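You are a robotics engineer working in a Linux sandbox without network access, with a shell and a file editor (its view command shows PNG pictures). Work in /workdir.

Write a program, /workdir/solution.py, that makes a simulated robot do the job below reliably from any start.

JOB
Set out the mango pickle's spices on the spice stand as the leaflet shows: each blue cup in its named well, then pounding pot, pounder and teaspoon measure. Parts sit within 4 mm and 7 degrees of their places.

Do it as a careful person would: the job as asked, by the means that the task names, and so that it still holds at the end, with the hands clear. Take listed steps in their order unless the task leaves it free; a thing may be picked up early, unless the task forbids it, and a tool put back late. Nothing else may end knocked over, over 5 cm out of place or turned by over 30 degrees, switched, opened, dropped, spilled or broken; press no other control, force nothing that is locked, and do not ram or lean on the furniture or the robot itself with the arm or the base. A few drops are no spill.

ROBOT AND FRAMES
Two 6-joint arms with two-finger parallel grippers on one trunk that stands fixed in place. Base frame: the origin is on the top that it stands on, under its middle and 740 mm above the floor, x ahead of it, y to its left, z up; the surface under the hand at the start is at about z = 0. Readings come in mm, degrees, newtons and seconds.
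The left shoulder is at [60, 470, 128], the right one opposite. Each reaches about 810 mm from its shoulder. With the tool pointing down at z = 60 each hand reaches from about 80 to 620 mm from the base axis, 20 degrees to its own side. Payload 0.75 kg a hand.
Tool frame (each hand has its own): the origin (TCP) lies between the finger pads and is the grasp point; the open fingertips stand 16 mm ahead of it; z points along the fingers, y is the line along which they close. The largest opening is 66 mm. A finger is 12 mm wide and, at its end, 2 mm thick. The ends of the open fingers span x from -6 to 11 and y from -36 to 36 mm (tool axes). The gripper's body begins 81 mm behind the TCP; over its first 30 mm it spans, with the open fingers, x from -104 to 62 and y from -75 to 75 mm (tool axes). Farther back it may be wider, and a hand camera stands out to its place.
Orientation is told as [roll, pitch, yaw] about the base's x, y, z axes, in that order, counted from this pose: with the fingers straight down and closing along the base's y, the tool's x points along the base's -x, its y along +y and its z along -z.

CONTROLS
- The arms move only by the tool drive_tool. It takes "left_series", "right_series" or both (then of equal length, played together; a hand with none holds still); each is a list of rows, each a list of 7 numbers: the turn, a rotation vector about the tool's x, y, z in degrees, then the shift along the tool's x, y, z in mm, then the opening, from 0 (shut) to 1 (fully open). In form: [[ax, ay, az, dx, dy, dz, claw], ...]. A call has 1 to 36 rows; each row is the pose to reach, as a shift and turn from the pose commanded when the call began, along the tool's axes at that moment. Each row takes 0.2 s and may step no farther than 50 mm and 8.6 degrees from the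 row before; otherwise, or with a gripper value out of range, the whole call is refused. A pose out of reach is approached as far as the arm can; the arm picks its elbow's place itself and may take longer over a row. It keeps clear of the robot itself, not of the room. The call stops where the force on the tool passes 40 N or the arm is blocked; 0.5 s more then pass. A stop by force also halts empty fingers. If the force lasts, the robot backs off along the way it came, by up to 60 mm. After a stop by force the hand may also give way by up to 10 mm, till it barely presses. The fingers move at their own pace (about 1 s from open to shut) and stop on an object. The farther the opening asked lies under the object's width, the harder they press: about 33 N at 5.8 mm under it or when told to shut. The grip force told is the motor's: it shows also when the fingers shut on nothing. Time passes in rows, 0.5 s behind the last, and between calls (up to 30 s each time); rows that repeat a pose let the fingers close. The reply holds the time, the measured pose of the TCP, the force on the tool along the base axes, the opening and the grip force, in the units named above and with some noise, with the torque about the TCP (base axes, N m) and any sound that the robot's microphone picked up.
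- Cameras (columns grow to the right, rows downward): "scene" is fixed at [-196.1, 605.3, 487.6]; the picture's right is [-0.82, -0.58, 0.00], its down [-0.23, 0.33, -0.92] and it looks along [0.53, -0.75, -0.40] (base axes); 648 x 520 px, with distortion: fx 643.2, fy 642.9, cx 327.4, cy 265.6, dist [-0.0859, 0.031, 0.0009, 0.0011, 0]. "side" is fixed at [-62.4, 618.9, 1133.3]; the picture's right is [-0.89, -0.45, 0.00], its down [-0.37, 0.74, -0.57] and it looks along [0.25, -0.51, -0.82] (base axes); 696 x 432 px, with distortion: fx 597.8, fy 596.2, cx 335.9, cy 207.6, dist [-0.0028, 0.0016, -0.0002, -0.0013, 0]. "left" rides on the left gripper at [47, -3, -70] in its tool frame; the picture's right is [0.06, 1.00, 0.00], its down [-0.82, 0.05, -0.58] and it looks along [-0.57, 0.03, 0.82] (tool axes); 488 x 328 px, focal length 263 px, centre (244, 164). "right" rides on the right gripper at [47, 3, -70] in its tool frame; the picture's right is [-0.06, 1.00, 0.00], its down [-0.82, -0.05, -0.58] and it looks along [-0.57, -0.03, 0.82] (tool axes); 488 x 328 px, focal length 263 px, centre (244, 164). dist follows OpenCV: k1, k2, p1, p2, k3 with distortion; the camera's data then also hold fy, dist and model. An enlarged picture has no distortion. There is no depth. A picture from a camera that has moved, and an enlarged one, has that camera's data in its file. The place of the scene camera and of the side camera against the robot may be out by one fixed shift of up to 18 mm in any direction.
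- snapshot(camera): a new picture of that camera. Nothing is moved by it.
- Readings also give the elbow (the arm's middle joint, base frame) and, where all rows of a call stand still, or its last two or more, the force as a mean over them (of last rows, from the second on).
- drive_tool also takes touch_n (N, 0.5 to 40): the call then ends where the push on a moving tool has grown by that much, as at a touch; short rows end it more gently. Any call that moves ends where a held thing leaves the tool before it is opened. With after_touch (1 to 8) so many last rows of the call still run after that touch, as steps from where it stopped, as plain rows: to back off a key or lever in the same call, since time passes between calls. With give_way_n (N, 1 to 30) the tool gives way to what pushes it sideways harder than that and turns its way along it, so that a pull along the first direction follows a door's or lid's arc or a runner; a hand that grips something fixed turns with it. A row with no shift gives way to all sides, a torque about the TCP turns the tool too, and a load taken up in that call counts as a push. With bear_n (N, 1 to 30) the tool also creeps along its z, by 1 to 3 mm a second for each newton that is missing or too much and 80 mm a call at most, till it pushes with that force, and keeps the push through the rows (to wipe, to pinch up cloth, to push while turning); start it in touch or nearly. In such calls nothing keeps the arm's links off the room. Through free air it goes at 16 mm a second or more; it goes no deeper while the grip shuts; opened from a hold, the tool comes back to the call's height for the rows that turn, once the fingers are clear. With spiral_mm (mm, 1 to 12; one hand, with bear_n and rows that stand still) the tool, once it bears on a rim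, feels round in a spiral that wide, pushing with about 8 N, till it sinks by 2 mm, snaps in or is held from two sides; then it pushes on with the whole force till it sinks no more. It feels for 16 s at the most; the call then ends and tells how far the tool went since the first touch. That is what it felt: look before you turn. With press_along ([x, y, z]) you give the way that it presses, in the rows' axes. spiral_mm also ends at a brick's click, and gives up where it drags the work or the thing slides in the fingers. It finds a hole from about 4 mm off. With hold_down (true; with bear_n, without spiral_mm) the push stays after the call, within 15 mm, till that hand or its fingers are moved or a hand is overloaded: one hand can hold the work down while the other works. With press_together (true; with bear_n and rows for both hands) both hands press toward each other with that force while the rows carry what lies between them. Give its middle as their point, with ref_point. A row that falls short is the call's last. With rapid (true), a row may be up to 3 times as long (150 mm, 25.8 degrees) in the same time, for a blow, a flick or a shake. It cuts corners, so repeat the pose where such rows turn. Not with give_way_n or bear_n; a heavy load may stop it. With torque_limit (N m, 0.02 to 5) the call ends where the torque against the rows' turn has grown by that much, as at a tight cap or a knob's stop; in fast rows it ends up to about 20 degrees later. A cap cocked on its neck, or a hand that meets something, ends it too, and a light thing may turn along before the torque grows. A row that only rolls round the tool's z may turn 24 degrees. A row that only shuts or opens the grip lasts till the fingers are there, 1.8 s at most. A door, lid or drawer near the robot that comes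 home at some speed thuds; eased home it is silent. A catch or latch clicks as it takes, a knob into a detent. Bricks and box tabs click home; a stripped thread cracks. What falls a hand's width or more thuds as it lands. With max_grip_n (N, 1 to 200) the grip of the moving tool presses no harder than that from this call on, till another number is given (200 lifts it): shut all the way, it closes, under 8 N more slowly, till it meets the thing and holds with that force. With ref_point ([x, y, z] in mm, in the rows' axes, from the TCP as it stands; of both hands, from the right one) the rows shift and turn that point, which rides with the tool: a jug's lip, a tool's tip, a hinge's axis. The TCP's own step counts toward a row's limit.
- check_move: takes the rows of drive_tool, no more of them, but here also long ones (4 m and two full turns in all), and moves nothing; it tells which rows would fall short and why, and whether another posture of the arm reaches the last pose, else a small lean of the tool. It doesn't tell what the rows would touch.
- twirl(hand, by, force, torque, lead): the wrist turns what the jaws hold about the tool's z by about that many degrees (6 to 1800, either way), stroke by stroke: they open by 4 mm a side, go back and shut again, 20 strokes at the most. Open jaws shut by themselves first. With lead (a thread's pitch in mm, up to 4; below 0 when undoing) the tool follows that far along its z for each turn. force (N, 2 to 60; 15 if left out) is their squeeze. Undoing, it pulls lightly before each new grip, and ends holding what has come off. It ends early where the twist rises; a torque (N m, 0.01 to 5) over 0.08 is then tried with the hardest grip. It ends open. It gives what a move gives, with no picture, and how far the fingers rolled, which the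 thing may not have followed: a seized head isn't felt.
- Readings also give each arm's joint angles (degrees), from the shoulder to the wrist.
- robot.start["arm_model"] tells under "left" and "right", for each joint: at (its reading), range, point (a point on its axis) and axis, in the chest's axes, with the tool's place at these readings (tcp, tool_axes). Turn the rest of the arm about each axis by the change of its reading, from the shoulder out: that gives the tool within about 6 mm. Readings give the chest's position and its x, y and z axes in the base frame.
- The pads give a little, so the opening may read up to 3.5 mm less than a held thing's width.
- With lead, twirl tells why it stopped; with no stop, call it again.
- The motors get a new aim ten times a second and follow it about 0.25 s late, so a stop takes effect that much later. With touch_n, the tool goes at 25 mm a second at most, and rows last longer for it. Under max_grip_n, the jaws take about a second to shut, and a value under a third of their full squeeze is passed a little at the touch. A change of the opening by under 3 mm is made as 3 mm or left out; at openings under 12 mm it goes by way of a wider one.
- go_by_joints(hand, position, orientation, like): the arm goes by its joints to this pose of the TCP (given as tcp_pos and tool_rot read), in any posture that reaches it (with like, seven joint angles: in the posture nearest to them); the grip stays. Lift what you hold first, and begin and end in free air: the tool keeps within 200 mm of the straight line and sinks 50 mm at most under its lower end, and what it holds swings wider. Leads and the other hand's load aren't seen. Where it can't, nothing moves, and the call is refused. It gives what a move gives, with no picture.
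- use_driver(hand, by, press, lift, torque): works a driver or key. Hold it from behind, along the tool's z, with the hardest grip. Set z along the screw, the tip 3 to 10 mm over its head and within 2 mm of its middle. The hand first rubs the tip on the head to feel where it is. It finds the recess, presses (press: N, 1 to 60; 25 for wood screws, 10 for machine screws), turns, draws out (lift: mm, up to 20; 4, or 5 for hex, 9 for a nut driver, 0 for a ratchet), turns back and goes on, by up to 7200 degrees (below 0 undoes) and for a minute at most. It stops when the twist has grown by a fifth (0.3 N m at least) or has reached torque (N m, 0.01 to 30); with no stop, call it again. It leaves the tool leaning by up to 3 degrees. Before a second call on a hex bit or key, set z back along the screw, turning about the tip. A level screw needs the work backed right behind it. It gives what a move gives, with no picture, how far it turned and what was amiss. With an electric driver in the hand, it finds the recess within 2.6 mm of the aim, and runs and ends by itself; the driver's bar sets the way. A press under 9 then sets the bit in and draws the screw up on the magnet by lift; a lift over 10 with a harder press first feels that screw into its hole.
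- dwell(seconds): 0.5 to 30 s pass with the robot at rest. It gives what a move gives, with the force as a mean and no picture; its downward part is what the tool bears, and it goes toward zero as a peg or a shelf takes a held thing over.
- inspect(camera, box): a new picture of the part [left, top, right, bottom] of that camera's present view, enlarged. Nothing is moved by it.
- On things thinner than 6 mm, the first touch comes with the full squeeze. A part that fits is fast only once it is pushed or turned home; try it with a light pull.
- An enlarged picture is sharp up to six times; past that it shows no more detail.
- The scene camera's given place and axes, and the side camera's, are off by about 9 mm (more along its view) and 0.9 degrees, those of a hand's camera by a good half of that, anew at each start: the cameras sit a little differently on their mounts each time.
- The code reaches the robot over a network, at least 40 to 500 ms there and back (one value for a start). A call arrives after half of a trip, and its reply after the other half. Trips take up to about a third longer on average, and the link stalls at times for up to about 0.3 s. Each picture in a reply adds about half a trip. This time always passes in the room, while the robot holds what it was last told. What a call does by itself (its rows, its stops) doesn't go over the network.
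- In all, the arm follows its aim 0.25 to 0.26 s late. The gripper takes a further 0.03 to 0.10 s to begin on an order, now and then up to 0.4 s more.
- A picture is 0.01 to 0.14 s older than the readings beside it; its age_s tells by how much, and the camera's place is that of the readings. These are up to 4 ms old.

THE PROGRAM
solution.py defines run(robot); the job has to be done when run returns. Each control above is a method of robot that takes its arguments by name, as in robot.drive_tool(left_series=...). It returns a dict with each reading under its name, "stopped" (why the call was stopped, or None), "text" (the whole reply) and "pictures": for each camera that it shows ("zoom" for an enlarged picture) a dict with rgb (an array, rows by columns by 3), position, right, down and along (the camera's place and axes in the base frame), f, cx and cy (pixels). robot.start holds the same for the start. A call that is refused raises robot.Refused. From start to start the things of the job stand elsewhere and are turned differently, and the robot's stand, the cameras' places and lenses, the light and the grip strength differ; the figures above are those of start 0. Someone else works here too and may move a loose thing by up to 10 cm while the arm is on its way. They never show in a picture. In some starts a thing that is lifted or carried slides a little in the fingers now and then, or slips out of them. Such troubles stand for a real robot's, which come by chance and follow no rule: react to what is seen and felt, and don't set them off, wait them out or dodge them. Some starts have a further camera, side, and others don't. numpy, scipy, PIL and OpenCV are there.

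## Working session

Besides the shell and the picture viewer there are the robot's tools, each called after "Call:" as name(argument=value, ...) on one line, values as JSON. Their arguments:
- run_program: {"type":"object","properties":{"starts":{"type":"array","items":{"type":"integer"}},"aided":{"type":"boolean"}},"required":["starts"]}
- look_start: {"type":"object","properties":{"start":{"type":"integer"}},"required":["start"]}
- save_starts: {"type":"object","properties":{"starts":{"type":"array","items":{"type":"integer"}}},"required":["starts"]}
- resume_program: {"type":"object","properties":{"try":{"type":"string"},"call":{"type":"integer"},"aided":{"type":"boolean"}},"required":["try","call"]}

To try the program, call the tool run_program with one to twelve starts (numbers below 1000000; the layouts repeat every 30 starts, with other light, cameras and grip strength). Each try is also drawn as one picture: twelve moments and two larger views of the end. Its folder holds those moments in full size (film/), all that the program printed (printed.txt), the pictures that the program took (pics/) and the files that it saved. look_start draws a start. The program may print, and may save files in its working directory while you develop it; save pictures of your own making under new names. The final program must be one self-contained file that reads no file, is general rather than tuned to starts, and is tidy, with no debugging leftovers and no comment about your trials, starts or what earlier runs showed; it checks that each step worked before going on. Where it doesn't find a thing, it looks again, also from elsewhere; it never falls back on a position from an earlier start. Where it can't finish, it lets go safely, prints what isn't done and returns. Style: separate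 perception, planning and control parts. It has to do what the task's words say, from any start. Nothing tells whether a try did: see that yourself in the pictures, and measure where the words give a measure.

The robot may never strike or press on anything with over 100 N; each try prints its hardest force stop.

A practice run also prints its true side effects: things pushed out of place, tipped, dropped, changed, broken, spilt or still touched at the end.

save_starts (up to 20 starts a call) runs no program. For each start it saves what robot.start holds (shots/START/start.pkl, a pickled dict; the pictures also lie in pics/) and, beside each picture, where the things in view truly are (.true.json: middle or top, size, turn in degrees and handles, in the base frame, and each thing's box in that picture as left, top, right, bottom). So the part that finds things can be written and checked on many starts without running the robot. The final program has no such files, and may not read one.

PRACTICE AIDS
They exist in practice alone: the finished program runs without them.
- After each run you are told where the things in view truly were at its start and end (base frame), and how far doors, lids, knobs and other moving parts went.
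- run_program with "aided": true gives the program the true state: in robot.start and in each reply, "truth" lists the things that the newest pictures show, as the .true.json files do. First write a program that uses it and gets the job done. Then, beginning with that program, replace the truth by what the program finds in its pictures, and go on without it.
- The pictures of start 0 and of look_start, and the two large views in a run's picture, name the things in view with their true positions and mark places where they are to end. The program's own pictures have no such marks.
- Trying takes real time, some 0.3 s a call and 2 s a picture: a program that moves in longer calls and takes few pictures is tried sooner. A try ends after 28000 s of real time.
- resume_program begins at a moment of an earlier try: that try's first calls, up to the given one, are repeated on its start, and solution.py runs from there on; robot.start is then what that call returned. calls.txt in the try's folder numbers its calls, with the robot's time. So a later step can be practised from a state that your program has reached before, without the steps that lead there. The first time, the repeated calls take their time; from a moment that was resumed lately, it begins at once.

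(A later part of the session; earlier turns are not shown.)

View /workdir/view/m_scene0.jpg

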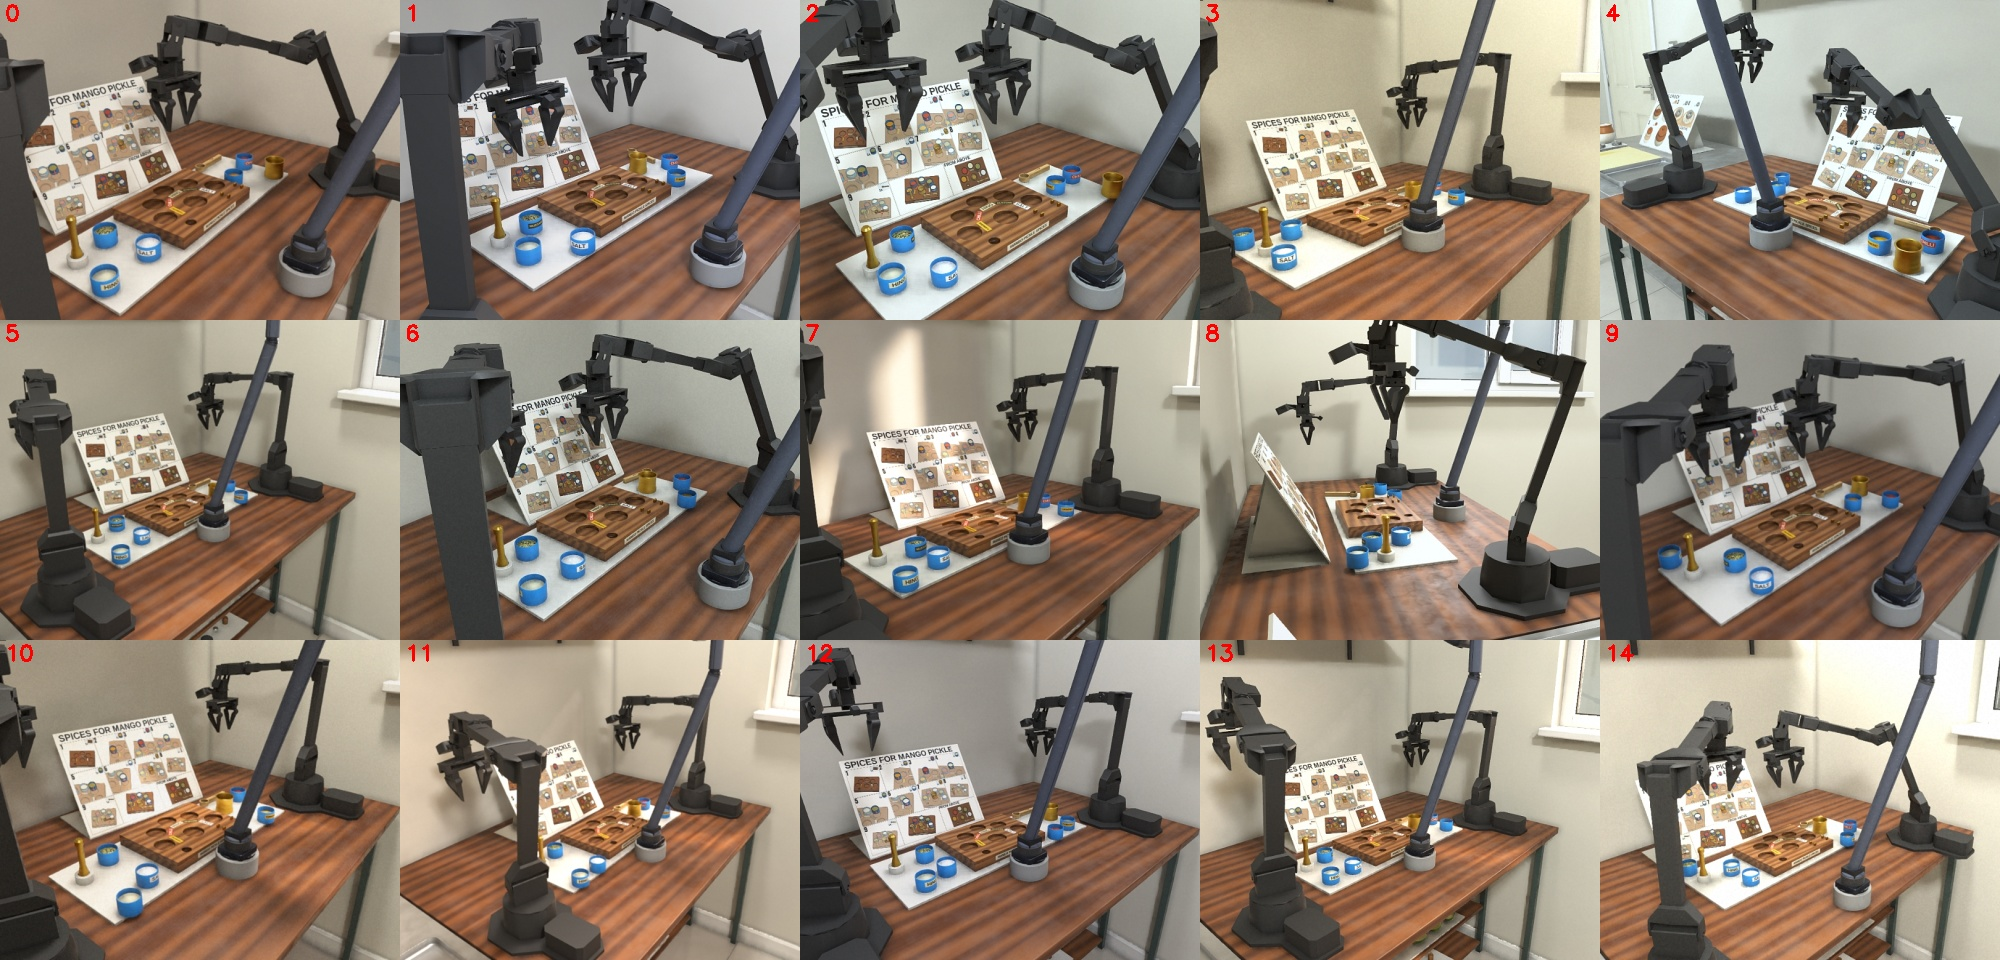

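View /workdir/view/m_side0.jpg

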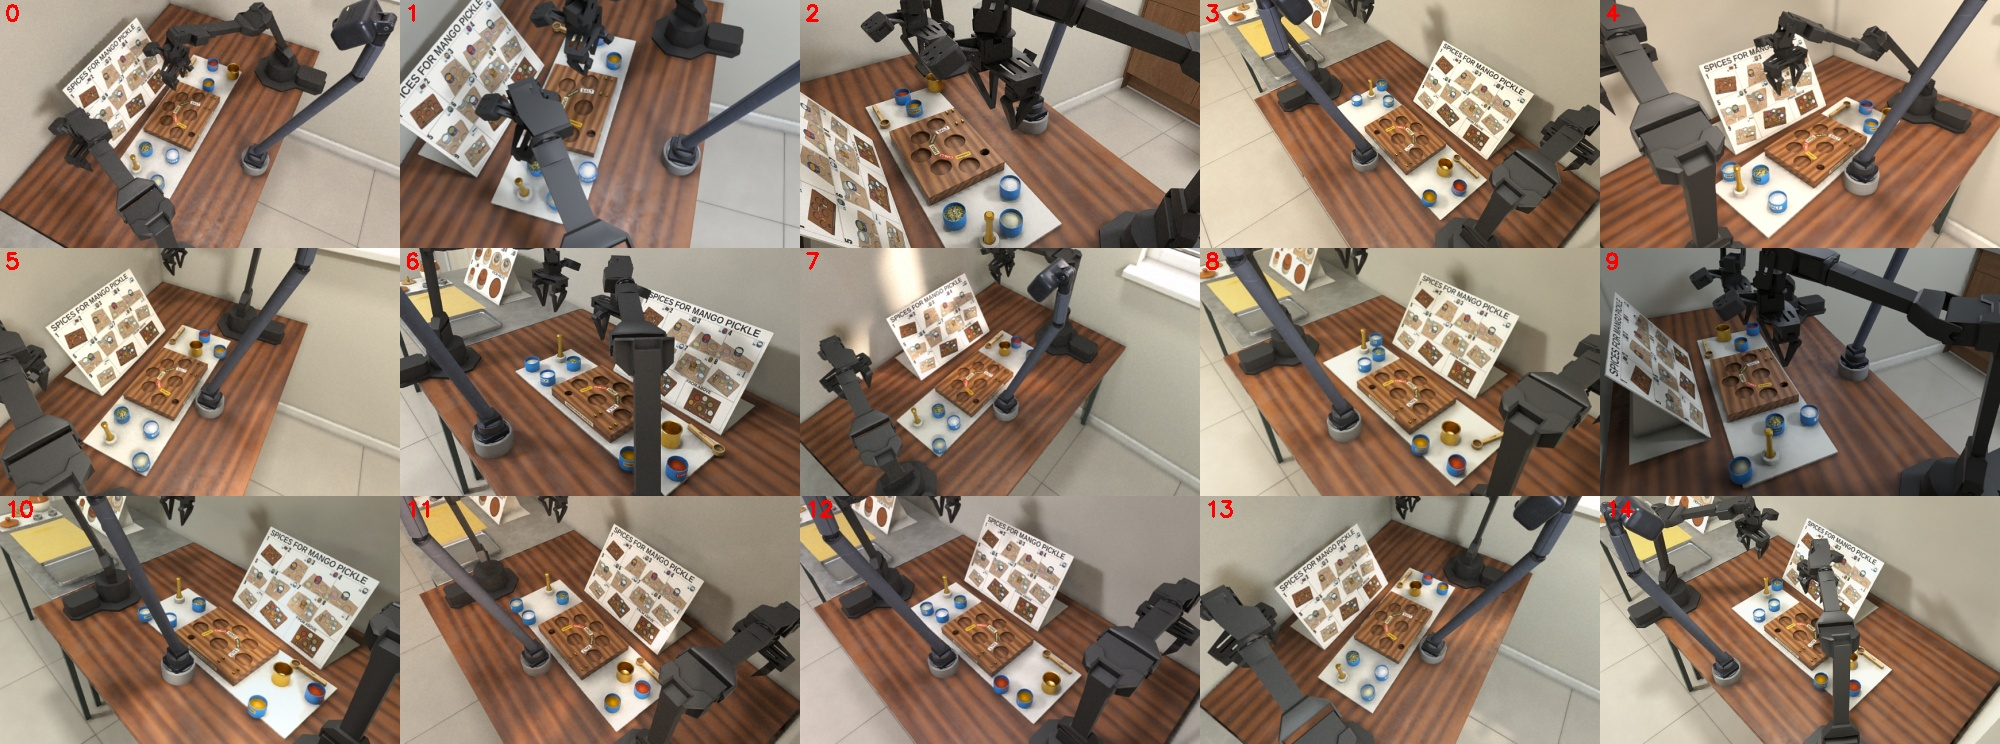

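```bash
cd /workdir; cat > solution.py <<'E'
import numpy as np, cv2, pickle
def run(robot):
    def z(cam,box,name):
        r=robot.inspect(camera=cam,box=box)
        p=r['pictures']['zoom']
        print(name,p['rgb'].shape,{k:v for k,v in p.items() if k!='rgb'}, r.get('t'))
        print(r['text'][:300])
    z('scene',[60,150,310,370],'a')
    z('scene',[60,150,190,270],'a')
    z('scene',[160,150,290,270],'a')
    z('scene',[80,250,210,370],'a')
    z('scene',[180,240,310,360],'a')
    z('side',[230,130,420,300],'a')
    r=robot.snapshot(camera='right'); print(r.keys(), r['text'])
    r=robot.drive_tool(right_series=[[0,0,0,10,0,0,1],[0,0,0,20,0,0,1]]); print(r.keys(), r['text'], r['pictures'].keys())
    r=robot.check_move(right_series=[[0,0,0,10,0,0,1],[0,0,0,-900,0,0,1]]); print(r.keys(), r['text'])
    r=robot.dwell(seconds=0.5); print(r['text'])
E
```

```text
(no output)
```

Call:
run_program(starts=[3], aided=true)

```text
start 3: the program ran to its end; ended at 4 s after 10 calls; force stops 0; side effects: none; picture: runs/003_start3/film.png
truly, at the start (base frame, mm): turmeric cup middle [77.0, -272.0, 26.0], turned 176.0 degrees; chilli cup middle [185.0, -309.0, 26.0], turned -101.0 degrees; hing cup middle [253.0, 182.0, 26.0], turned -21.0 degrees; mustard cup middle [294.0, 285.0, 26.0], turned 133.0 degrees; salt cup middle [145.0, 275.0, 26.0], turned -110.0 degrees; brass pounding pot middle [200.0, -222.0, 33.0], turned -90.0 degrees; brass pounder middle [220.0, 268.0, 61.0], turned -90.0 degrees; teaspoon measure middle [276.0, -262.0, 16.0], turned -90.0 degrees; spice stand leaflet middle [459.0, -77.0, 133.0], turned -88.0 degrees
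truly, at the end (base frame, mm): turmeric cup middle [77.0, -272.0, 26.0], turned 176.0 degrees; chilli cup middle [185.0, -309.0, 26.0], turned -101.0 degrees; hing cup middle [253.0, 182.0, 26.0], turned -21.0 degrees; mustard cup middle [294.0, 285.0, 26.0], turned 133.0 degrees; salt cup middle [145.0, 275.0, 26.0], turned -110.0 degrees; brass pounding pot middle [200.0, -222.0, 33.0], turned -90.0 degrees; brass pounder middle [220.0, 268.0, 61.0], turned -90.0 degrees; teaspoon measure middle [276.0, -262.0, 16.0], turned -90.0 degrees; spice stand leaflet middle [459.0, -77.0, 133.0], turned -88.0 degrees
([-278.5, -508.1,  904.9]), 'right': array([ 0.7855, -0.6188,  0.    ]), 'down': array([-0.4645, -0.5895, -0.6609]), 'along': array([ 0.409 ,  0.5191, -0.7505]), 'f': 1226.6, 'cx': 375.4, 'cy': 198.1, 'age_s': 0.086} None
2.54 times; it has an f, cx and cy of its own
dict_keys(['stopped', 'text', 'taken', 'truth', 'pictures']) taken
dict_keys(['stopped', 'text', 't', 'left_tcp_pos', 'left_tool_rot', 'left_wrist_force', 'left_moment', 'left_gripper_width', 'left_grasp_force', 'left_joint angles', 'left_elbow', 'right_tcp_pos', 'right_tool_rot', 'right_wrist_force', 'right_moment', 'right_gripper_width', 'right_grasp_force', 'right_joint angles', 'right_elbow', "right joints allow a turn about the tool's z of", 'chest position', 'chest axes', 'truth', 'pictures']) t: 2.9
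left_tcp_pos: [277.5, 396.6, 337.4]
left_tool_rot: [0.6, 1.0, 0.1]
left_wrist_force: [-0.2, 0.7, -0.3]
left_moment: [-0.02, -0.04, -0.02]
left_gripper_width: 66.1
left_grasp_force: 0.0
left_joint angles: [18.8, -20.0, 0.0, 89.1, -0.2, 112.1, 18.8]
left_elbow: [16.1, 485.0, 430.1]
right_tcp_pos: [377.1, -469.2, 201.6]
right_tool_rot: [-0.1, 1.3, -0.1]
right_wrist_force: [1.9, 0.0, 1.2]
right_moment: [0.0, 0.03, 0.01]
right_gripper_width: 66.1
right_grasp_force: 0.0
right_joint angles: [0.2, -6.9, 0.0, 103.0, 0.0, 85.2, 0.2]
right_elbow: [82.8, -469.9, 433.1]
right joints allow a turn about the tool's z of: [170.0, -170.0]
chest position: [-0.1, 0.2, 128.0]
chest axes: [[1.0, 0.0, 0.0], [0.0, 1.0, 0.0], [0.0, 0.0, 1.0]] dict_keys([])
dict_keys(['stopped', 'text', 'right hand would fall short', 'truth', 'pictures']) right hand would fall short: row 2 (row 2: the arm is stretched; short by 679.0 mm and 0.0 degrees; no clear posture reaches the last pose from here)
t: 4.2
left_tcp_pos: [277.5, 396.5, 337.5]
left_tool_rot: [0.6, 1.0, 0.1]
left_wrist_force: [-0.1, 0.2, -0.3]
left_mean force: [-0.65, 0.4, -0.68]
left_moment: [-0.03, -0.02, 0.0]
left_gripper_width: 66.1
left_grasp_force: 0.1
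left_joint angles: [18.8, -20.0, 0.0, 89.1, -0.2, 112.1, 18.8]
left_elbow: [16.1, 485.0, 430.1]
right_tcp_pos: [376.6, -469.3, 202.1]
right_tool_rot: [-0.1, 1.2, 0.0]
right_wrist_force: [2.7, -0.8, 1.5]
right_mean force: [2.77, -0.21, 0.82]
right_moment: [0.05, -0.03, 0.0]
right_gripper_width: 66.1
right_grasp_force: 0.1
right_joint angles: [0.2, -7.0, 0.0, 103.0, -0.1, 85.2, 0.2]
right_elbow: [82.2, -470.0, 433.2]
chest position: [-0.1, 0.2, 128.0]
chest axes: [[1.0, 0.0, 0.0], [0.0, 1.0, 0.0], [0.0, 0.0, 1.0]]
```

```bash
cd /workdir; ls -R runs | head -50; cat runs/003_start3/calls.txt; head -c 2500 runs/003_start3/printed.txt; python3 -c "
import cv2,glob,numpy as np
fs=sorted(glob.glob('runs/003_start3/pics/*zoom*.png')); print(fs)
ims=[cv2.imread(f) for f in fs]; print([i.shape for i in ims])
ims=[cv2.resize(i,(640,560)) for i in ims]
cv2.imwrite('view/a.jpg',np.vstack([np.hstack(ims[:3]),np.hstack(ims[3:6])]),[1,92])
"
```

```text
runs:
003_start3

runs/003_start3:
calls.txt
film
film.png
pics
printed.txt
solution.py

runs/003_start3/film:
00_0s.png
01_0s.png
02_0s.png
03_0s.png
04_0s.png
05_0s.png
06_4s.png
07_4s.png
08_4s.png
09_4s.png
10_4s.png
11_4s.png

runs/003_start3/pics:
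000_left.json
000_left.png
000_right.json
000_right.png
000_scene.json
000_scene.png
000_side.json
000_side.png
001_zoom.json
001_zoom.png
002_zoom.json
002_zoom.png
003_zoom.json
003_zoom.png
004_zoom.json
004_zoom.png
005_zoom.json
005_zoom.png
006_zoom.json
006_zoom.png
007_right.json
007_right.png
1 0.1 s inspect
2 0.4 s inspect
3 0.7 s inspect
4 0.9 s inspect
5 1.2 s inspect
6 1.4 s inspect
7 1.7 s snapshot
8 2.9 s drive_tool
9 3.0 s check_move
10 4.2 s dwell
a (520, 648, 3) {'position': array([-484.5,  665.4,  368.7]), 'right': array([-0.7694, -0.6388,  0.    ]), 'down': array([-0.1452,  0.1749, -0.9738]), 'along': array([ 0.6221, -0.7492, -0.2273]), 'f': 1425.9, 'cx': 660.1, 'cy': 273.4, 'age_s': 0.105} None
2.32 times; it has an f, cx and cy of its own
a (520, 648, 3) {'position': array([-484.5,  665.4,  368.7]), 'right': array([-0.7694, -0.6388,  0.    ]), 'down': array([-0.1452,  0.1749, -0.9738]), 'along': array([ 0.6221, -0.7492, -0.2273]), 'f': 2611.6, 'cx': 1195.5, 'cy': 500.8, 'age_s': 0.108} None
4.24 times; it has an f, cx and cy of its own
a (520, 648, 3) {'position': array([-484.5,  665.4,  368.7]), 'right': array([-0.7694, -0.6388,  0.    ]), 'down': array([-0.1452,  0.1749, -0.9738]), 'along': array([ 0.6221, -0.7492, -0.2273]), 'f': 2637.4, 'cx': 766.4, 'cy': 500.6, 'age_s': 0.102} None
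4.28 times; it has an f, cx and cy of its own
a (520, 648, 3) {'position': array([-484.5,  665.4,  368.7]), 'right': array([-0.7694, -0.6388,  0.    ]), 'down': array([-0.1452,  0.1749, -0.9738]), 'along': array([ 0.6221, -0.7492, -0.2273]), 'f': 2622.6, 'cx': 1110.7, 'cy': 67.8, 'age_s': 0.096} None
4.26 times; it has an f, cx and cy of its own
a (520, 648, 3) {'position': array([-484.5,  665.4,  368.7]), 'right': array([-0.7694, -0.6388,  0.    ]), 'down': array([-0.1452,  0.1749, -0.9738]), 'along': array([ 0.6221, -0.7492, -0.2273]), 'f': 2648.5, 'cx': 680.8, 'cy': 110.7, 'age_s': 0.1} None
4.30 times; it has an f, cx and cy of its own
a (434, 696, 3) {'position': array([-278.5, -508.1,  904.9]), 'right': array([ 0.7855, -0.6188,  0.    ]), 'down': array([-0.4645, -0.5895, -0.6609]), 'along': array([ 0.409 ,  0.5191, -0.7505]), 'f': 1226.6, 'cx': 375.4, 'cy': 198.1, 'age_s': 0.086} None
2.54 times; it has an f, cx and cy of its own
dict_keys(['stopped', 'text', 'taken', 'truth', 'pictures']) taken
dict_keys(['stopped', 'text', 't', 'left_tcp_pos', 'left_tool_rot', 'left_wrist_force', 'left_moment', 'left_gripper_width', 'left_grasp_force', 'left_joint angles', 'left_elbow', 'right_tcp_pos', 'right_tool_rot', 'right_wrist_force', 'right_moment', 'right_gripper_width', 'right_grasp_force', 'right_joint angles', 'right_elbow', "right joints allow a turn about the tool's z of", 'chest position', 'chest axes', 'truth', 'pictures']) t: 2.9
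left_tcp_pos: [277.5, 396.6, 337.4]
left_tool_rot: [0.6, 1.0, 0.1]
left_wrist_force: [-0.2, 0.7, -0.3]
left_moment: [-0.02, -0.04, -0.02]
left_gripper_width: 66.1
left_grasp_for['runs/003_start3/pics/001_zoom.png', 'runs/003_start3/pics/002_zoom.png', 'runs/003_start3/pics/003_zoom.png', 'runs/003_start3/pics/004_zoom.png', 'runs/003_start3/pics/005_zoom.png', 'runs/003_start3/pics/006_zoom.png']
[(520, 648, 3), (520, 648, 3), (520, 648, 3), (520, 648, 3), (520, 648, 3), (434, 696, 3)]
```

View /workdir/view/a.jpg

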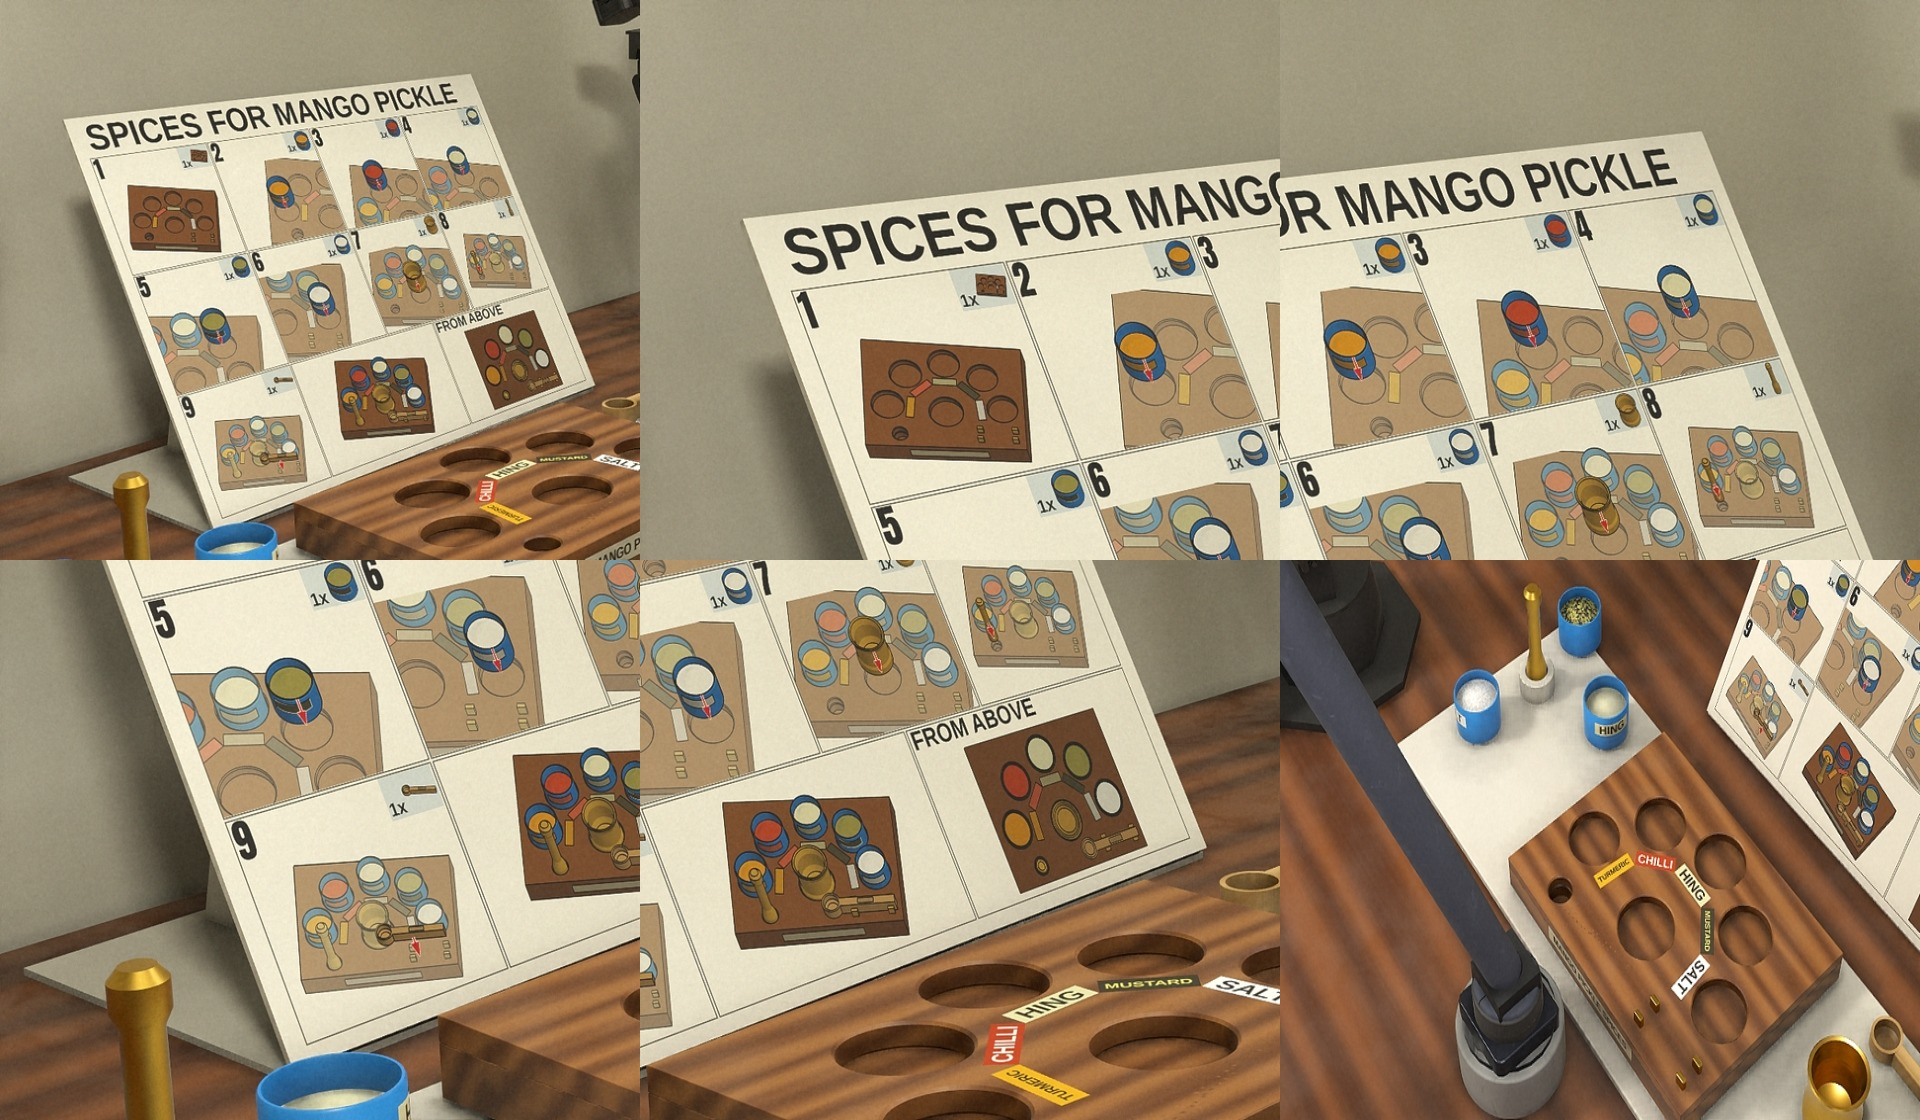

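View /workdir/runs/003_start3/film.png

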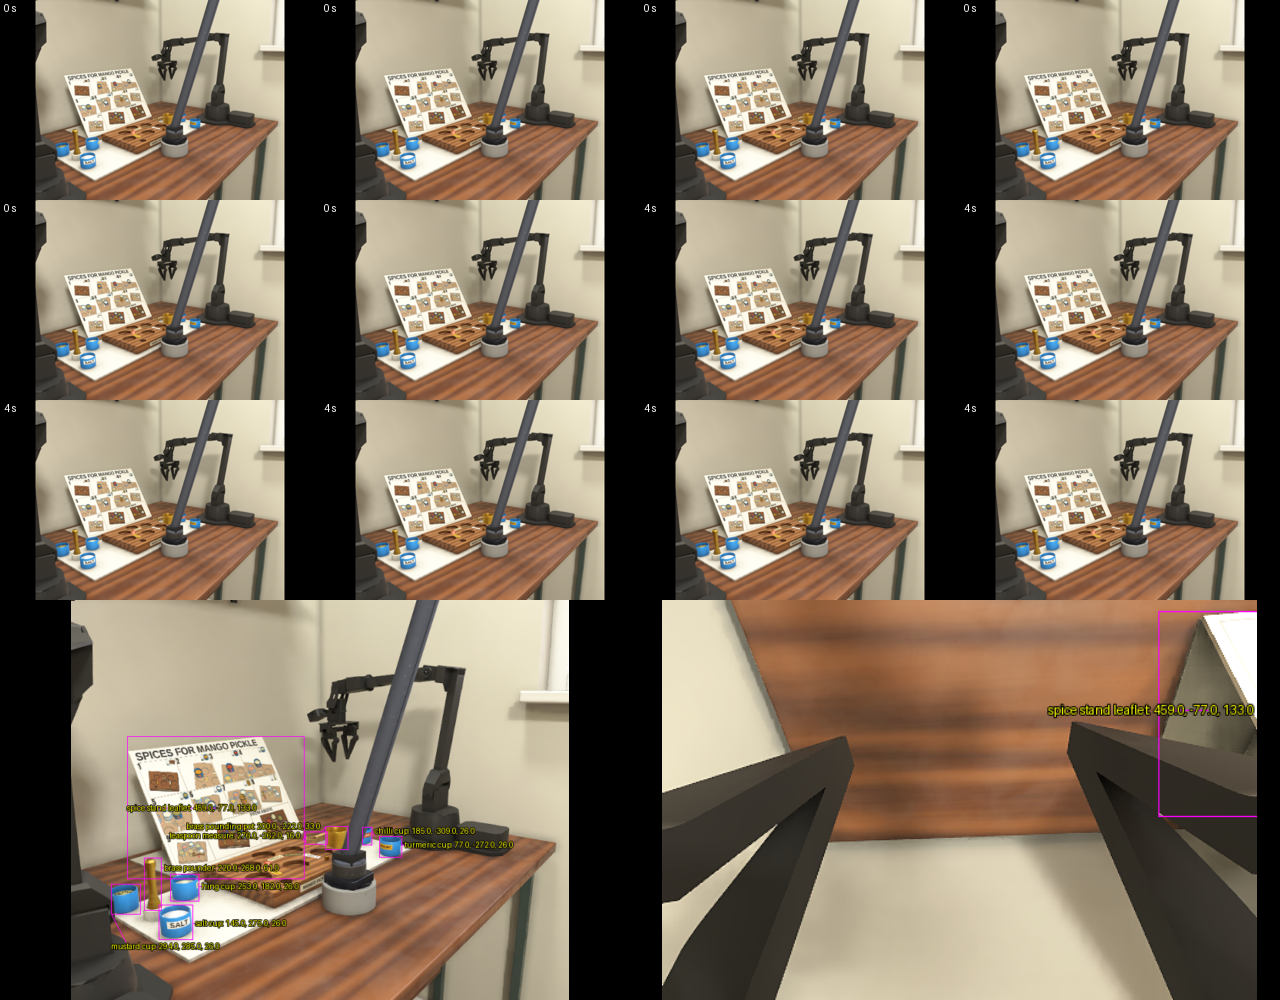

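```bash
mkdir -p /workdir/dev && cd /workdir/dev; cat > base0.py <<'E'
import numpy as np, cv2, pickle, time
from scipy.spatial.transform import Rotation as Rot
R0=np.diag([-1.,1,-1])
def mk(R,p):
    T=np.eye(4); T[:3,:3]=R; T[:3,3]=p; return T
def rpy2T(p,rpy): return mk(Rot.from_euler('xyz',rpy,degrees=True).as_matrix()@R0,p)
def T2rpy(T): return Rot.from_matrix(T[:3,:3]@R0).as_euler('xyz',degrees=True)
inv=np.linalg.inv
class X:
    def __init__(s,robot):
        s.r=robot; s.last=robot.start; s.log=[]; s.cmd={h:s.read(h) for h in('left','right')}; s.grip={'left':1,'right':1}
        for h in s.cmd: s.cmd[h][:3,:3]=R0
    def read(s,h): return rpy2T(s.last[h+'_tcp_pos'],s.last[h+'_tool_rot'])
    def joints(s,h,p,rpy,like=None):
        kw={} if like is None else {'like':like}
        s.last=s.r.go_by_joints(hand=h,position=list(map(float,p)),orientation=list(map(float,rpy)),**kw); s.cmd[h]=rpy2T(p,rpy); s.show(h,'J')
    def show(s,h,tag=''):
        T=s.read(h); c=s.cmd[h]
        print(tag,h,'t',s.last['t'],'cmd',c[:3,3].round(1),'err',(T[:3,3]-c[:3,3]).round(1),Rot.from_matrix(T[:3,:3]@c[:3,:3].T).as_rotvec(degrees=True).round(1),'q',s.last[h+'_joint angles'],'F',s.last[h+'_wrist_force'],'w',s.last[h+'_gripper_width'],s.last[h+'_grasp_force'],s.last['stopped'])
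    def go(s,h,p,rpy,step=30,rstep=7,hold=1,grip=None,**kw):
        T=rpy2T(p,rpy); A=s.cmd[h]
        if grip is not None: s.grip[h]=grip
        rv=Rot.from_matrix(A[:3,:3].T@T[:3,:3]).as_rotvec(degrees=True); d=A[:3,:3].T@(T[:3,3]-A[:3,3])
        n=max(1,int(np.ceil(max(np.linalg.norm(d)/step,np.linalg.norm(rv)/rstep))))
        rows=[[*map(float,rv*k/n),*map(float,d*k/n),s.grip[h]] for k in range(1,n+1)]
        rows+=[rows[-1]]*hold
        s.last=s.r.drive_tool(**{h+'_series':rows},**kw); s.cmd[h]=T; s.show(h,'D')
    def pic(s,cam,box=None,tag=''):
        r=s.r.snapshot(camera=cam) if box is None else s.r.inspect(camera=cam,box=box)
        p=list(r['pictures'].values())[0]
        s.log.append(dict(cam=cam,box=box,tag=tag,pic=p,truth=r.get('truth'),read={k:v for k,v in s.last.items() if k not in('pictures','truth','text')},cmd={h:s.cmd[h].copy() for h in s.cmd}))
        return p
    def save(s): pickle.dump(dict(log=s.log,start=s.r.start),open('log.pkl','wb'))
E
cat > e1.py <<'E'
def run(robot):
    x=X(robot)
    for h in ('left','right'): x.show(h,'S')
    x.joints('left',[300,400,280],[0,0,0])
    h='right'
    x.joints(h,[270,-67,200],[0,0,0]); x.pic(h)
    x.go(h,[230,-67,160],[0,0,0]); x.pic(h)
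    for b in ([0,0,244,164],[244,0,488,164],[122,0,366,164],[122,82,366,246]): x.pic(h,b)
    x.go(h,[330,-67,200],[0,25,0]); x.pic(h)
    for b in ([60,30,260,164],[228,30,428,164],[60,120,260,254],[228,120,428,254]): x.pic(h,b)
    x.go(h,[270,-150,120],[0,0,0]); x.pic(h)
    x.go(h,[215,-150,90],[0,0,0]); x.pic(h); x.pic(h,[122,60,366,224])
    x.go(h,[250,-220,90],[0,0,80]); x.pic(h); x.pic(h,[122,60,366,224])
    x.go(h,[250,-250,150],[0,0,0]); x.pic(h)
    x.go(h,[380,-300,100],[0,0,0]); x.pic(h); x.pic(h,[100,60,388,254])
    x.pic('scene',[200,100,400,300])
    x.save()
E
cat base0.py e1.py > ../solution.py
```

```text
(no output)
```

Call:
run_program(starts=[0], aided=true)

```text
start 0: the program ran to its end; ended at 18 s after 29 calls; force stops 0; side effects: none; picture: runs/004_start0/film.png
truly, at the start (base frame, mm): turmeric cup middle [303.0, -247.0, 26.0], turned 90.0 degrees; chilli cup middle [335.0, -359.0, 26.0], turned -101.0 degrees; hing cup middle [272.0, 235.0, 26.0], turned -101.0 degrees; mustard cup middle [378.0, 138.0, 26.0], turned -19.0 degrees; salt cup middle [275.0, 119.0, 26.0], turned -153.0 degrees; brass pounding pot middle [237.0, -355.0, 33.0], turned -33.0 degrees; brass pounder middle [370.0, 218.0, 61.0], turned -90.0 degrees; teaspoon measure middle [426.0, -311.0, 16.0], turned -90.0 degrees; spice stand middle [330.0, -67.0, 29.0], turned -90.0 degrees; spice work board middle [330.0, -67.0, 14.0], turned -90.0 degrees; spice stand leaflet middle [579.0, -35.0, 133.0], turned -93.0 degrees
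truly, at the end (base frame, mm): turmeric cup middle [303.0, -247.0, 26.0], turned 90.0 degrees; chilli cup middle [335.0, -359.0, 26.0], turned -101.0 degrees; hing cup middle [272.0, 235.0, 26.0], turned -101.0 degrees; mustard cup middle [378.0, 138.0, 26.0], turned -19.0 degrees; salt cup middle [275.0, 119.0, 26.0], turned -153.0 degrees; brass pounding pot middle [237.0, -355.0, 33.0], turned -33.0 degrees; brass pounder middle [370.0, 218.0, 61.0], turned -90.0 degrees; teaspoon measure middle [426.0, -311.0, 16.0], turned -90.0 degrees; spice stand middle [330.0, -67.0, 29.0], turned -90.0 degrees; spice work board middle [330.0, -67.0, 14.0], turned -90.0 degrees; spice stand leaflet middle [579.0, -35.0, 133.0], turned -93.0 degrees
S left t 0.0 cmd [413.3 314.5 228.4] err [0. 0. 0.] [ 0.6  1.  -0.1] q [23.8, 5.9, 0.0, 82.6, -0.1, 92.6, 23.6] F [0.0, -0.7, -0.2] w 66.0 0.1 None
S right t 0.0 cmd [345.3 -66.7 226.1] err [0. 0. 0.] [-1.1  0.8  0.5] q [54.7, 31.5, 0.0, 44.4, 0.0, 105.4, 54.2] F [-1.0, 0.0, -0.4] w 66.0 0.1 None
J left t 1.3 cmd [300. 400. 280.] err [ 2.6 -1.4 -4. ] [ 0.4  0.8 -0. ] q [16.5, -18.9, 0.0, 100.4, -0.1, 99.4, 16.4] F [2.2, 0.2, 2.0] w 66.0 0.0 None
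J right t 2.5 cmd [270. -67. 200.] err [  2.3   1.1 -14.3] [-1.9  0.9  0.4] q [62.3, 21.2, 0.0, 69.0, 0.0, 92.0, 61.9] F [2.0, 3.9, 1.7] w 66.0 0.0 None
D right t 3.8 cmd [230. -67. 160.] err [  0.9   0.4 -13.1] [-1.9  0.7  0.4] q [67.1, 18.0, 0.0, 81.3, 0.0, 82.8, 66.7] F [1.7, 4.1, 0.5] w 66.0 0.1 None
D right t 5.8 cmd [330. -67. 200.] err [-0.5 -0.6 -8.6] [-1.2  0.7 -0.3] q [48.7, 42.4, 0.0, 35.7, 21.1, 118.6, 56.7] F [-4.3, -4.6, -1.9] w 66.0 0.0 None
D right t 8.0 cmd [ 270. -150.  120.] err [  0.1  -2.1 -11.6] [-1.3  1.1  0.1] q [56.4, 9.2, 0.0, 101.6, 0.2, 70.9, 56.2] F [2.3, 3.0, -0.3] w 66.0 0.1 None
D right t 9.4 cmd [ 215. -150.   90.] err [-0.1 -1.2 -9. ] [-1.4  0.8  0.2] q [64.0, 6.6, 0.0, 110.8, 0.1, 64.1, 63.7] F [1.7, 2.5, -0.6] w 66.0 0.0 None
D right t 12.8 cmd [ 250. -220.   90.] err [-2.5 -0.5 -6.7] [-1.1  0.7 -0. ] q [53.1, -0.9, 0.0, 120.0, -0.2, 62.2, -26.8] F [0.7, 2.4, -0.1] w 66.0 0.1 None
D right t 16.1 cmd [ 250. -250.  150.] err [ -4.6  -3.  -10.6] [-1.4  1.2  0.7] q [49.5, -9.9, 0.0, 118.3, 0.0, 73.5, 48.7] F [-0.2, 0.3, -2.6] w 66.0 0.0 None
D right t 17.9 cmd [ 380. -300.  100.] err [-6.5 -2.3 -5.7] [-0.5  1.2 -0.1] q [28.1, 5.5, 0.0, 109.4, 0.1, 66.3, 28.0] F [-2.7, -1.9, -0.6] w 66.0 0.0 None
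```

```bash
cd /workdir; ls runs/004_start0; cat > dev/mosaic.py <<'E'
import cv2,numpy as np
def mosaic(ims,cols,path,w=None,labels=None,rgb=True):
    out=[]
    w=w or ims[0].shape[1]; h=int(round(ims[0].shape[0]*w/ims[0].shape[1]))
    for i,im in enumerate(ims):
        im=np.ascontiguousarray(im)
        if im.ndim==2: im=cv2.cvtColor(im,cv2.COLOR_GRAY2BGR)
        elif rgb: im=im[...,::-1]
        im=cv2.resize(im,(w,h),interpolation=cv2.INTER_AREA if im.shape[1]>w else cv2.INTER_CUBIC).copy()
        cv2.putText(im,str(labels[i] if labels else i),(4,16),0,0.5,(0,0,255),2); out.append(im)
    while len(out)%cols: out.append(np.zeros_like(out[0]))
    cv2.imwrite(path,np.vstack([np.hstack(out[i:i+cols]) for i in range(0,len(out),cols)]),[1,90] if path.endswith('jpg') else [])
E
cd dev; python3 -c "
import pickle
from mosaic import *
L=pickle.load(open('../runs/004_start0/log.pkl','rb'))['log']
print([l['pic']['rgb'].shape for l in L])
mosaic([l['pic']['rgb'] for l in L],4,'../view/a.jpg',488)
"
```

```text
calls.txt
film
film.png
log.pkl
pics
printed.txt
solution.py
[(328, 488, 3), (328, 488, 3), (328, 488, 3), (328, 488, 3), (328, 488, 3), (328, 488, 3), (328, 488, 3), (328, 488, 3), (328, 488, 3), (328, 488, 3), (328, 488, 3), (328, 488, 3), (328, 488, 3), (328, 488, 3), (328, 488, 3), (328, 488, 3), (328, 488, 3), (328, 488, 3), (328, 488, 3), (520, 648, 3)]
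```

View /workdir/view/a.jpg

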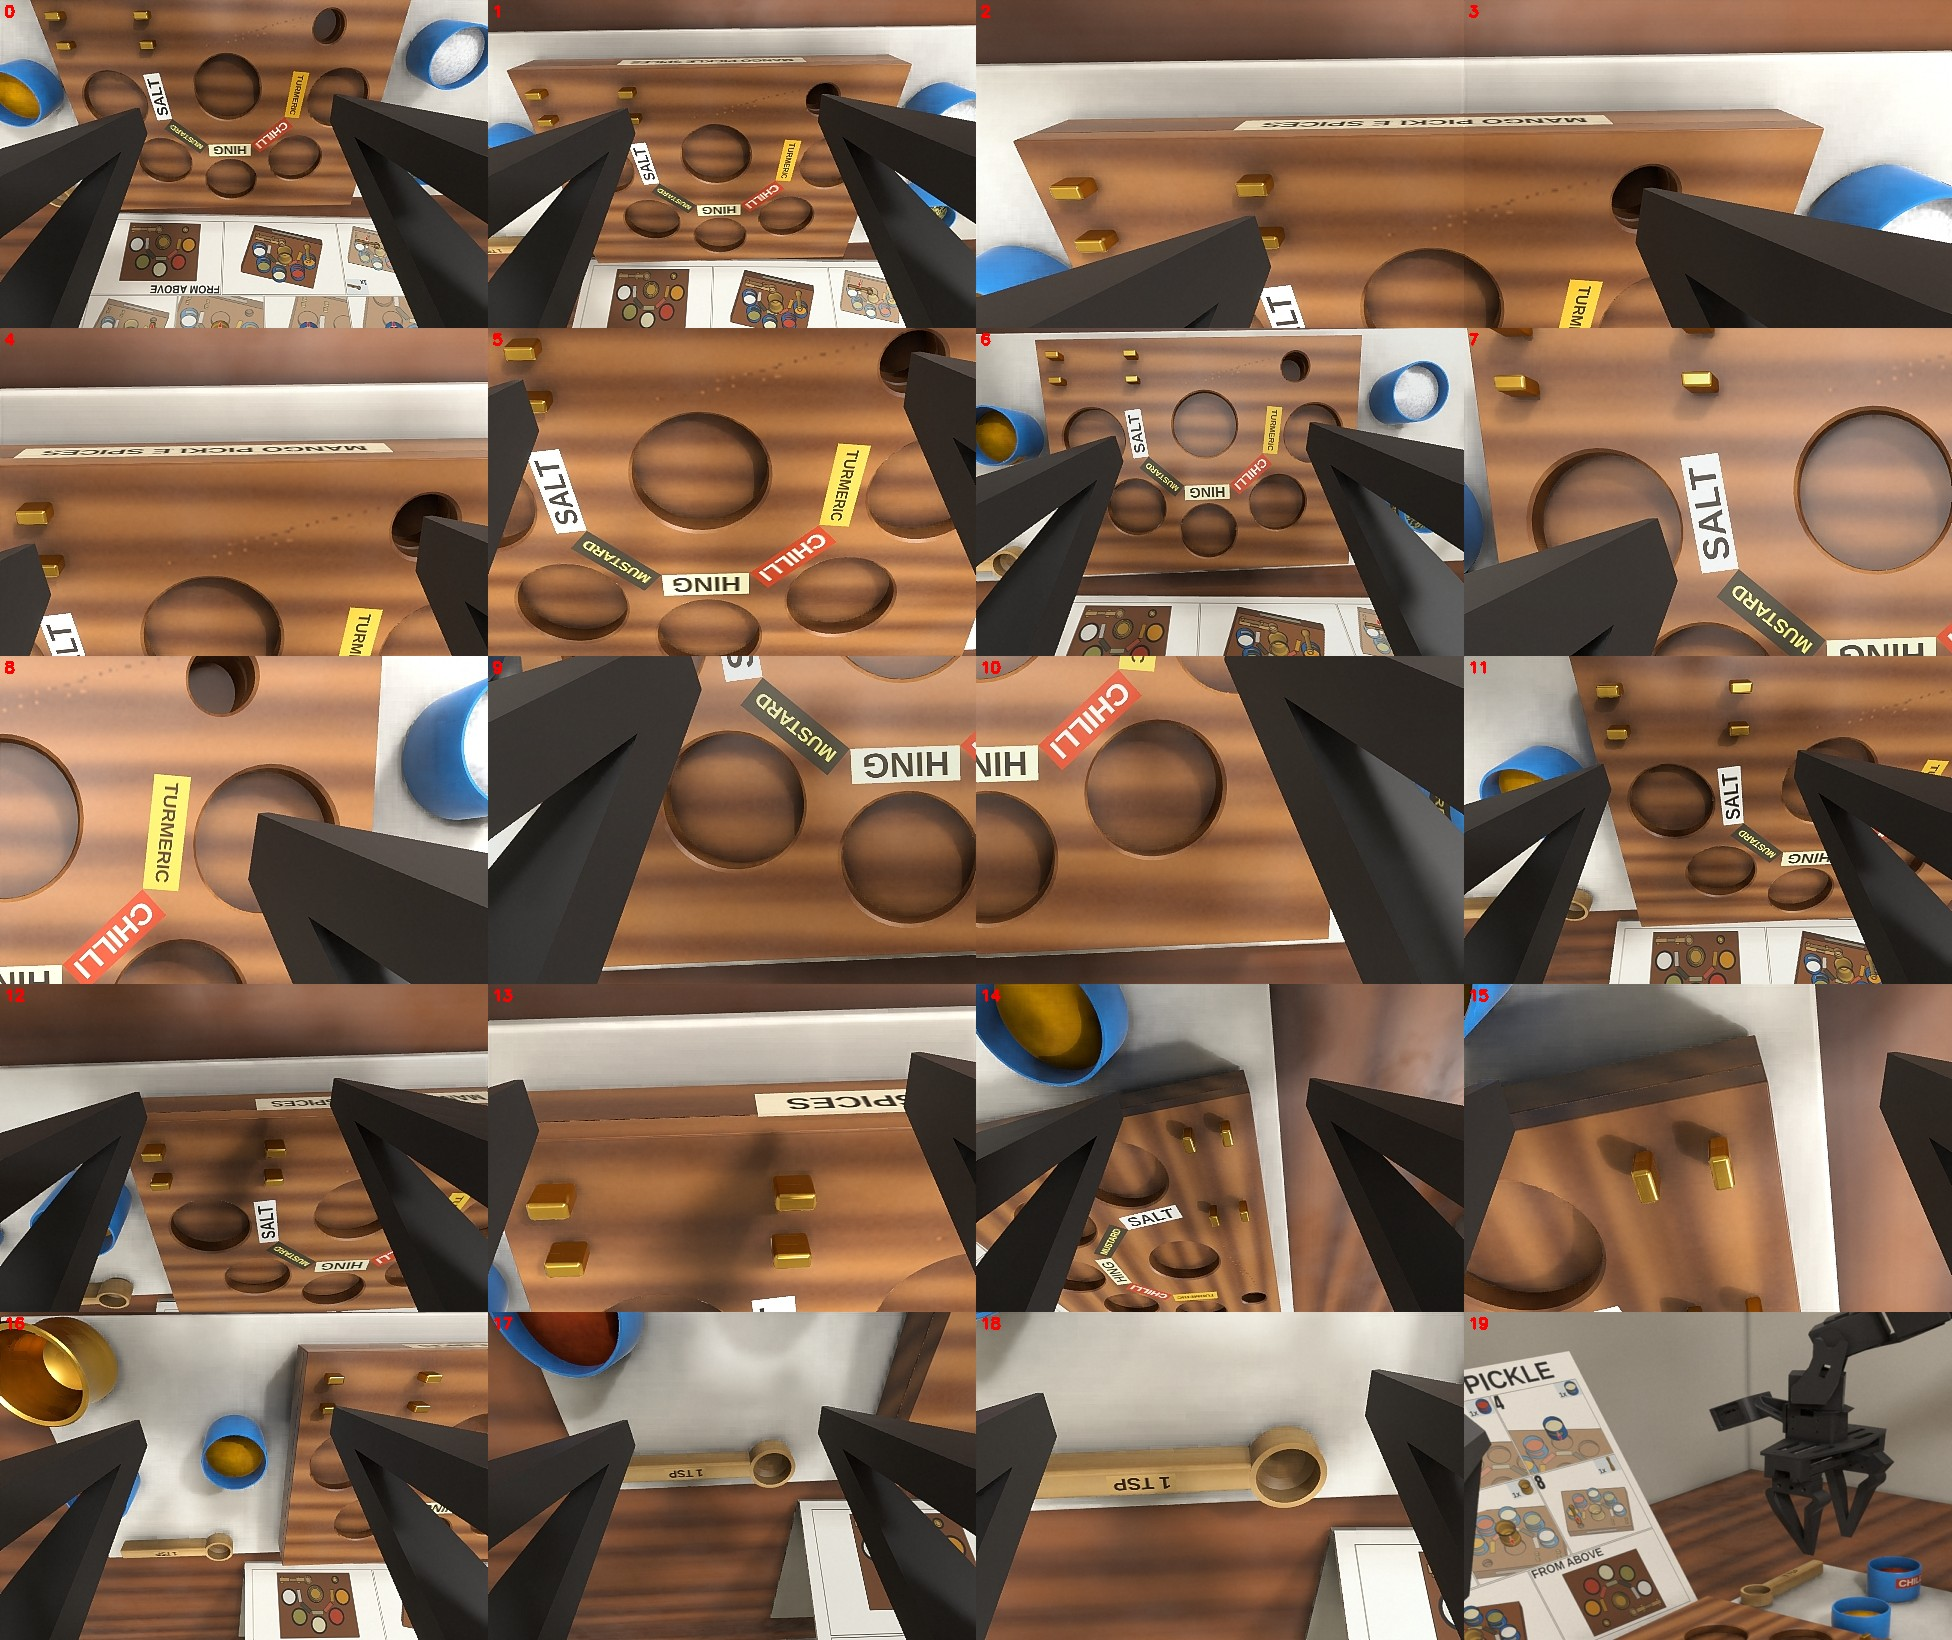

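```bash
cd /workdir/dev; cat > rect.py <<'E'
import pickle,cv2,numpy as np
from mosaic import *
def camT(p):
    R=np.array([p['right'],p['down'],p['along']]).T
    u,_,v=np.linalg.svd(R); T=np.eye(4); T[:3,:3]=u@v; T[:3,3]=p['position']; return T
def proj(p,T,P):
    c=(P-T[:3,3])@T[:3,:3]
    return np.stack([p['cx']+p['f']*c[...,0]/c[...,2],p['cy']+p['f']*c[...,1]/c[...,2]],-1)
def ortho(p,T,c,z,hx=120,hy=150,res=0.25):
    # image: up = +x, left = +y
    xs=c[0]+np.arange(hx,-hx,-res); ys=c[1]+np.arange(hy,-hy,-res)
    X,Y=np.meshgrid(xs,ys,indexing='ij')
    uv=proj(p,T,np.stack([X,Y,np.full_like(X,z)],-1)).astype(np.float32)
    return cv2.remap(p['rgb'],uv[...,0],uv[...,1],cv2.INTER_CUBIC)
def grid(im,hx=120,hy=150,res=0.25,step=20):
    im=im.copy()
    for x in range(-hx//step*step+step,hx,step):
        r=int((hx-x)/res); cv2.line(im,(0,r),(im.shape[1],r),(0,255,255),1); cv2.putText(im,str(x),(2,r-2),0,0.45,(0,255,0),1)
    for y in range(-hy//step*step+step,hy,step):
        r=int((hy-y)/res); cv2.line(im,(r,0),(r,im.shape[0]),(0,255,255),1); cv2.putText(im,str(y),(r+2,12),0,0.45,(0,255,0),1)
    return im
if __name__=='__main__':
    L=pickle.load(open('../runs/004_start0/log.pkl','rb'))['log']
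    p=L[6]['pic']; print({k:v for k,v in p.items() if k!='rgb'}); print({k:v for k,v in L[7]['pic'].items() if k!='rgb'})
    im=cv2.resize(p['rgb'],None,fx=3,fy=3,interpolation=cv2.INTER_CUBIC)
    cv2.imwrite('../view/a.jpg',im[...,::-1])
E
python3 rect.py
```

```text
{'position': array([316.5, -62.3, 275.4]), 'right': array([ 0.0613,  0.997 , -0.047 ]), 'down': array([ 0.9849, -0.0528,  0.1652]), 'along': array([ 0.1622, -0.0564, -0.9851]), 'f': 262.7, 'cx': 244.0, 'cy': 164.0, 'age_s': 0.04}
{'position': array([316.5, -62.3, 275.4]), 'right': array([ 0.0612,  0.9971, -0.0469]), 'down': array([ 0.9849, -0.0528,  0.1651]), 'along': array([ 0.1622, -0.0563, -0.9851]), 'f': 641.1, 'cx': 449.0, 'cy': 327.5, 'age_s': 0.03}
```

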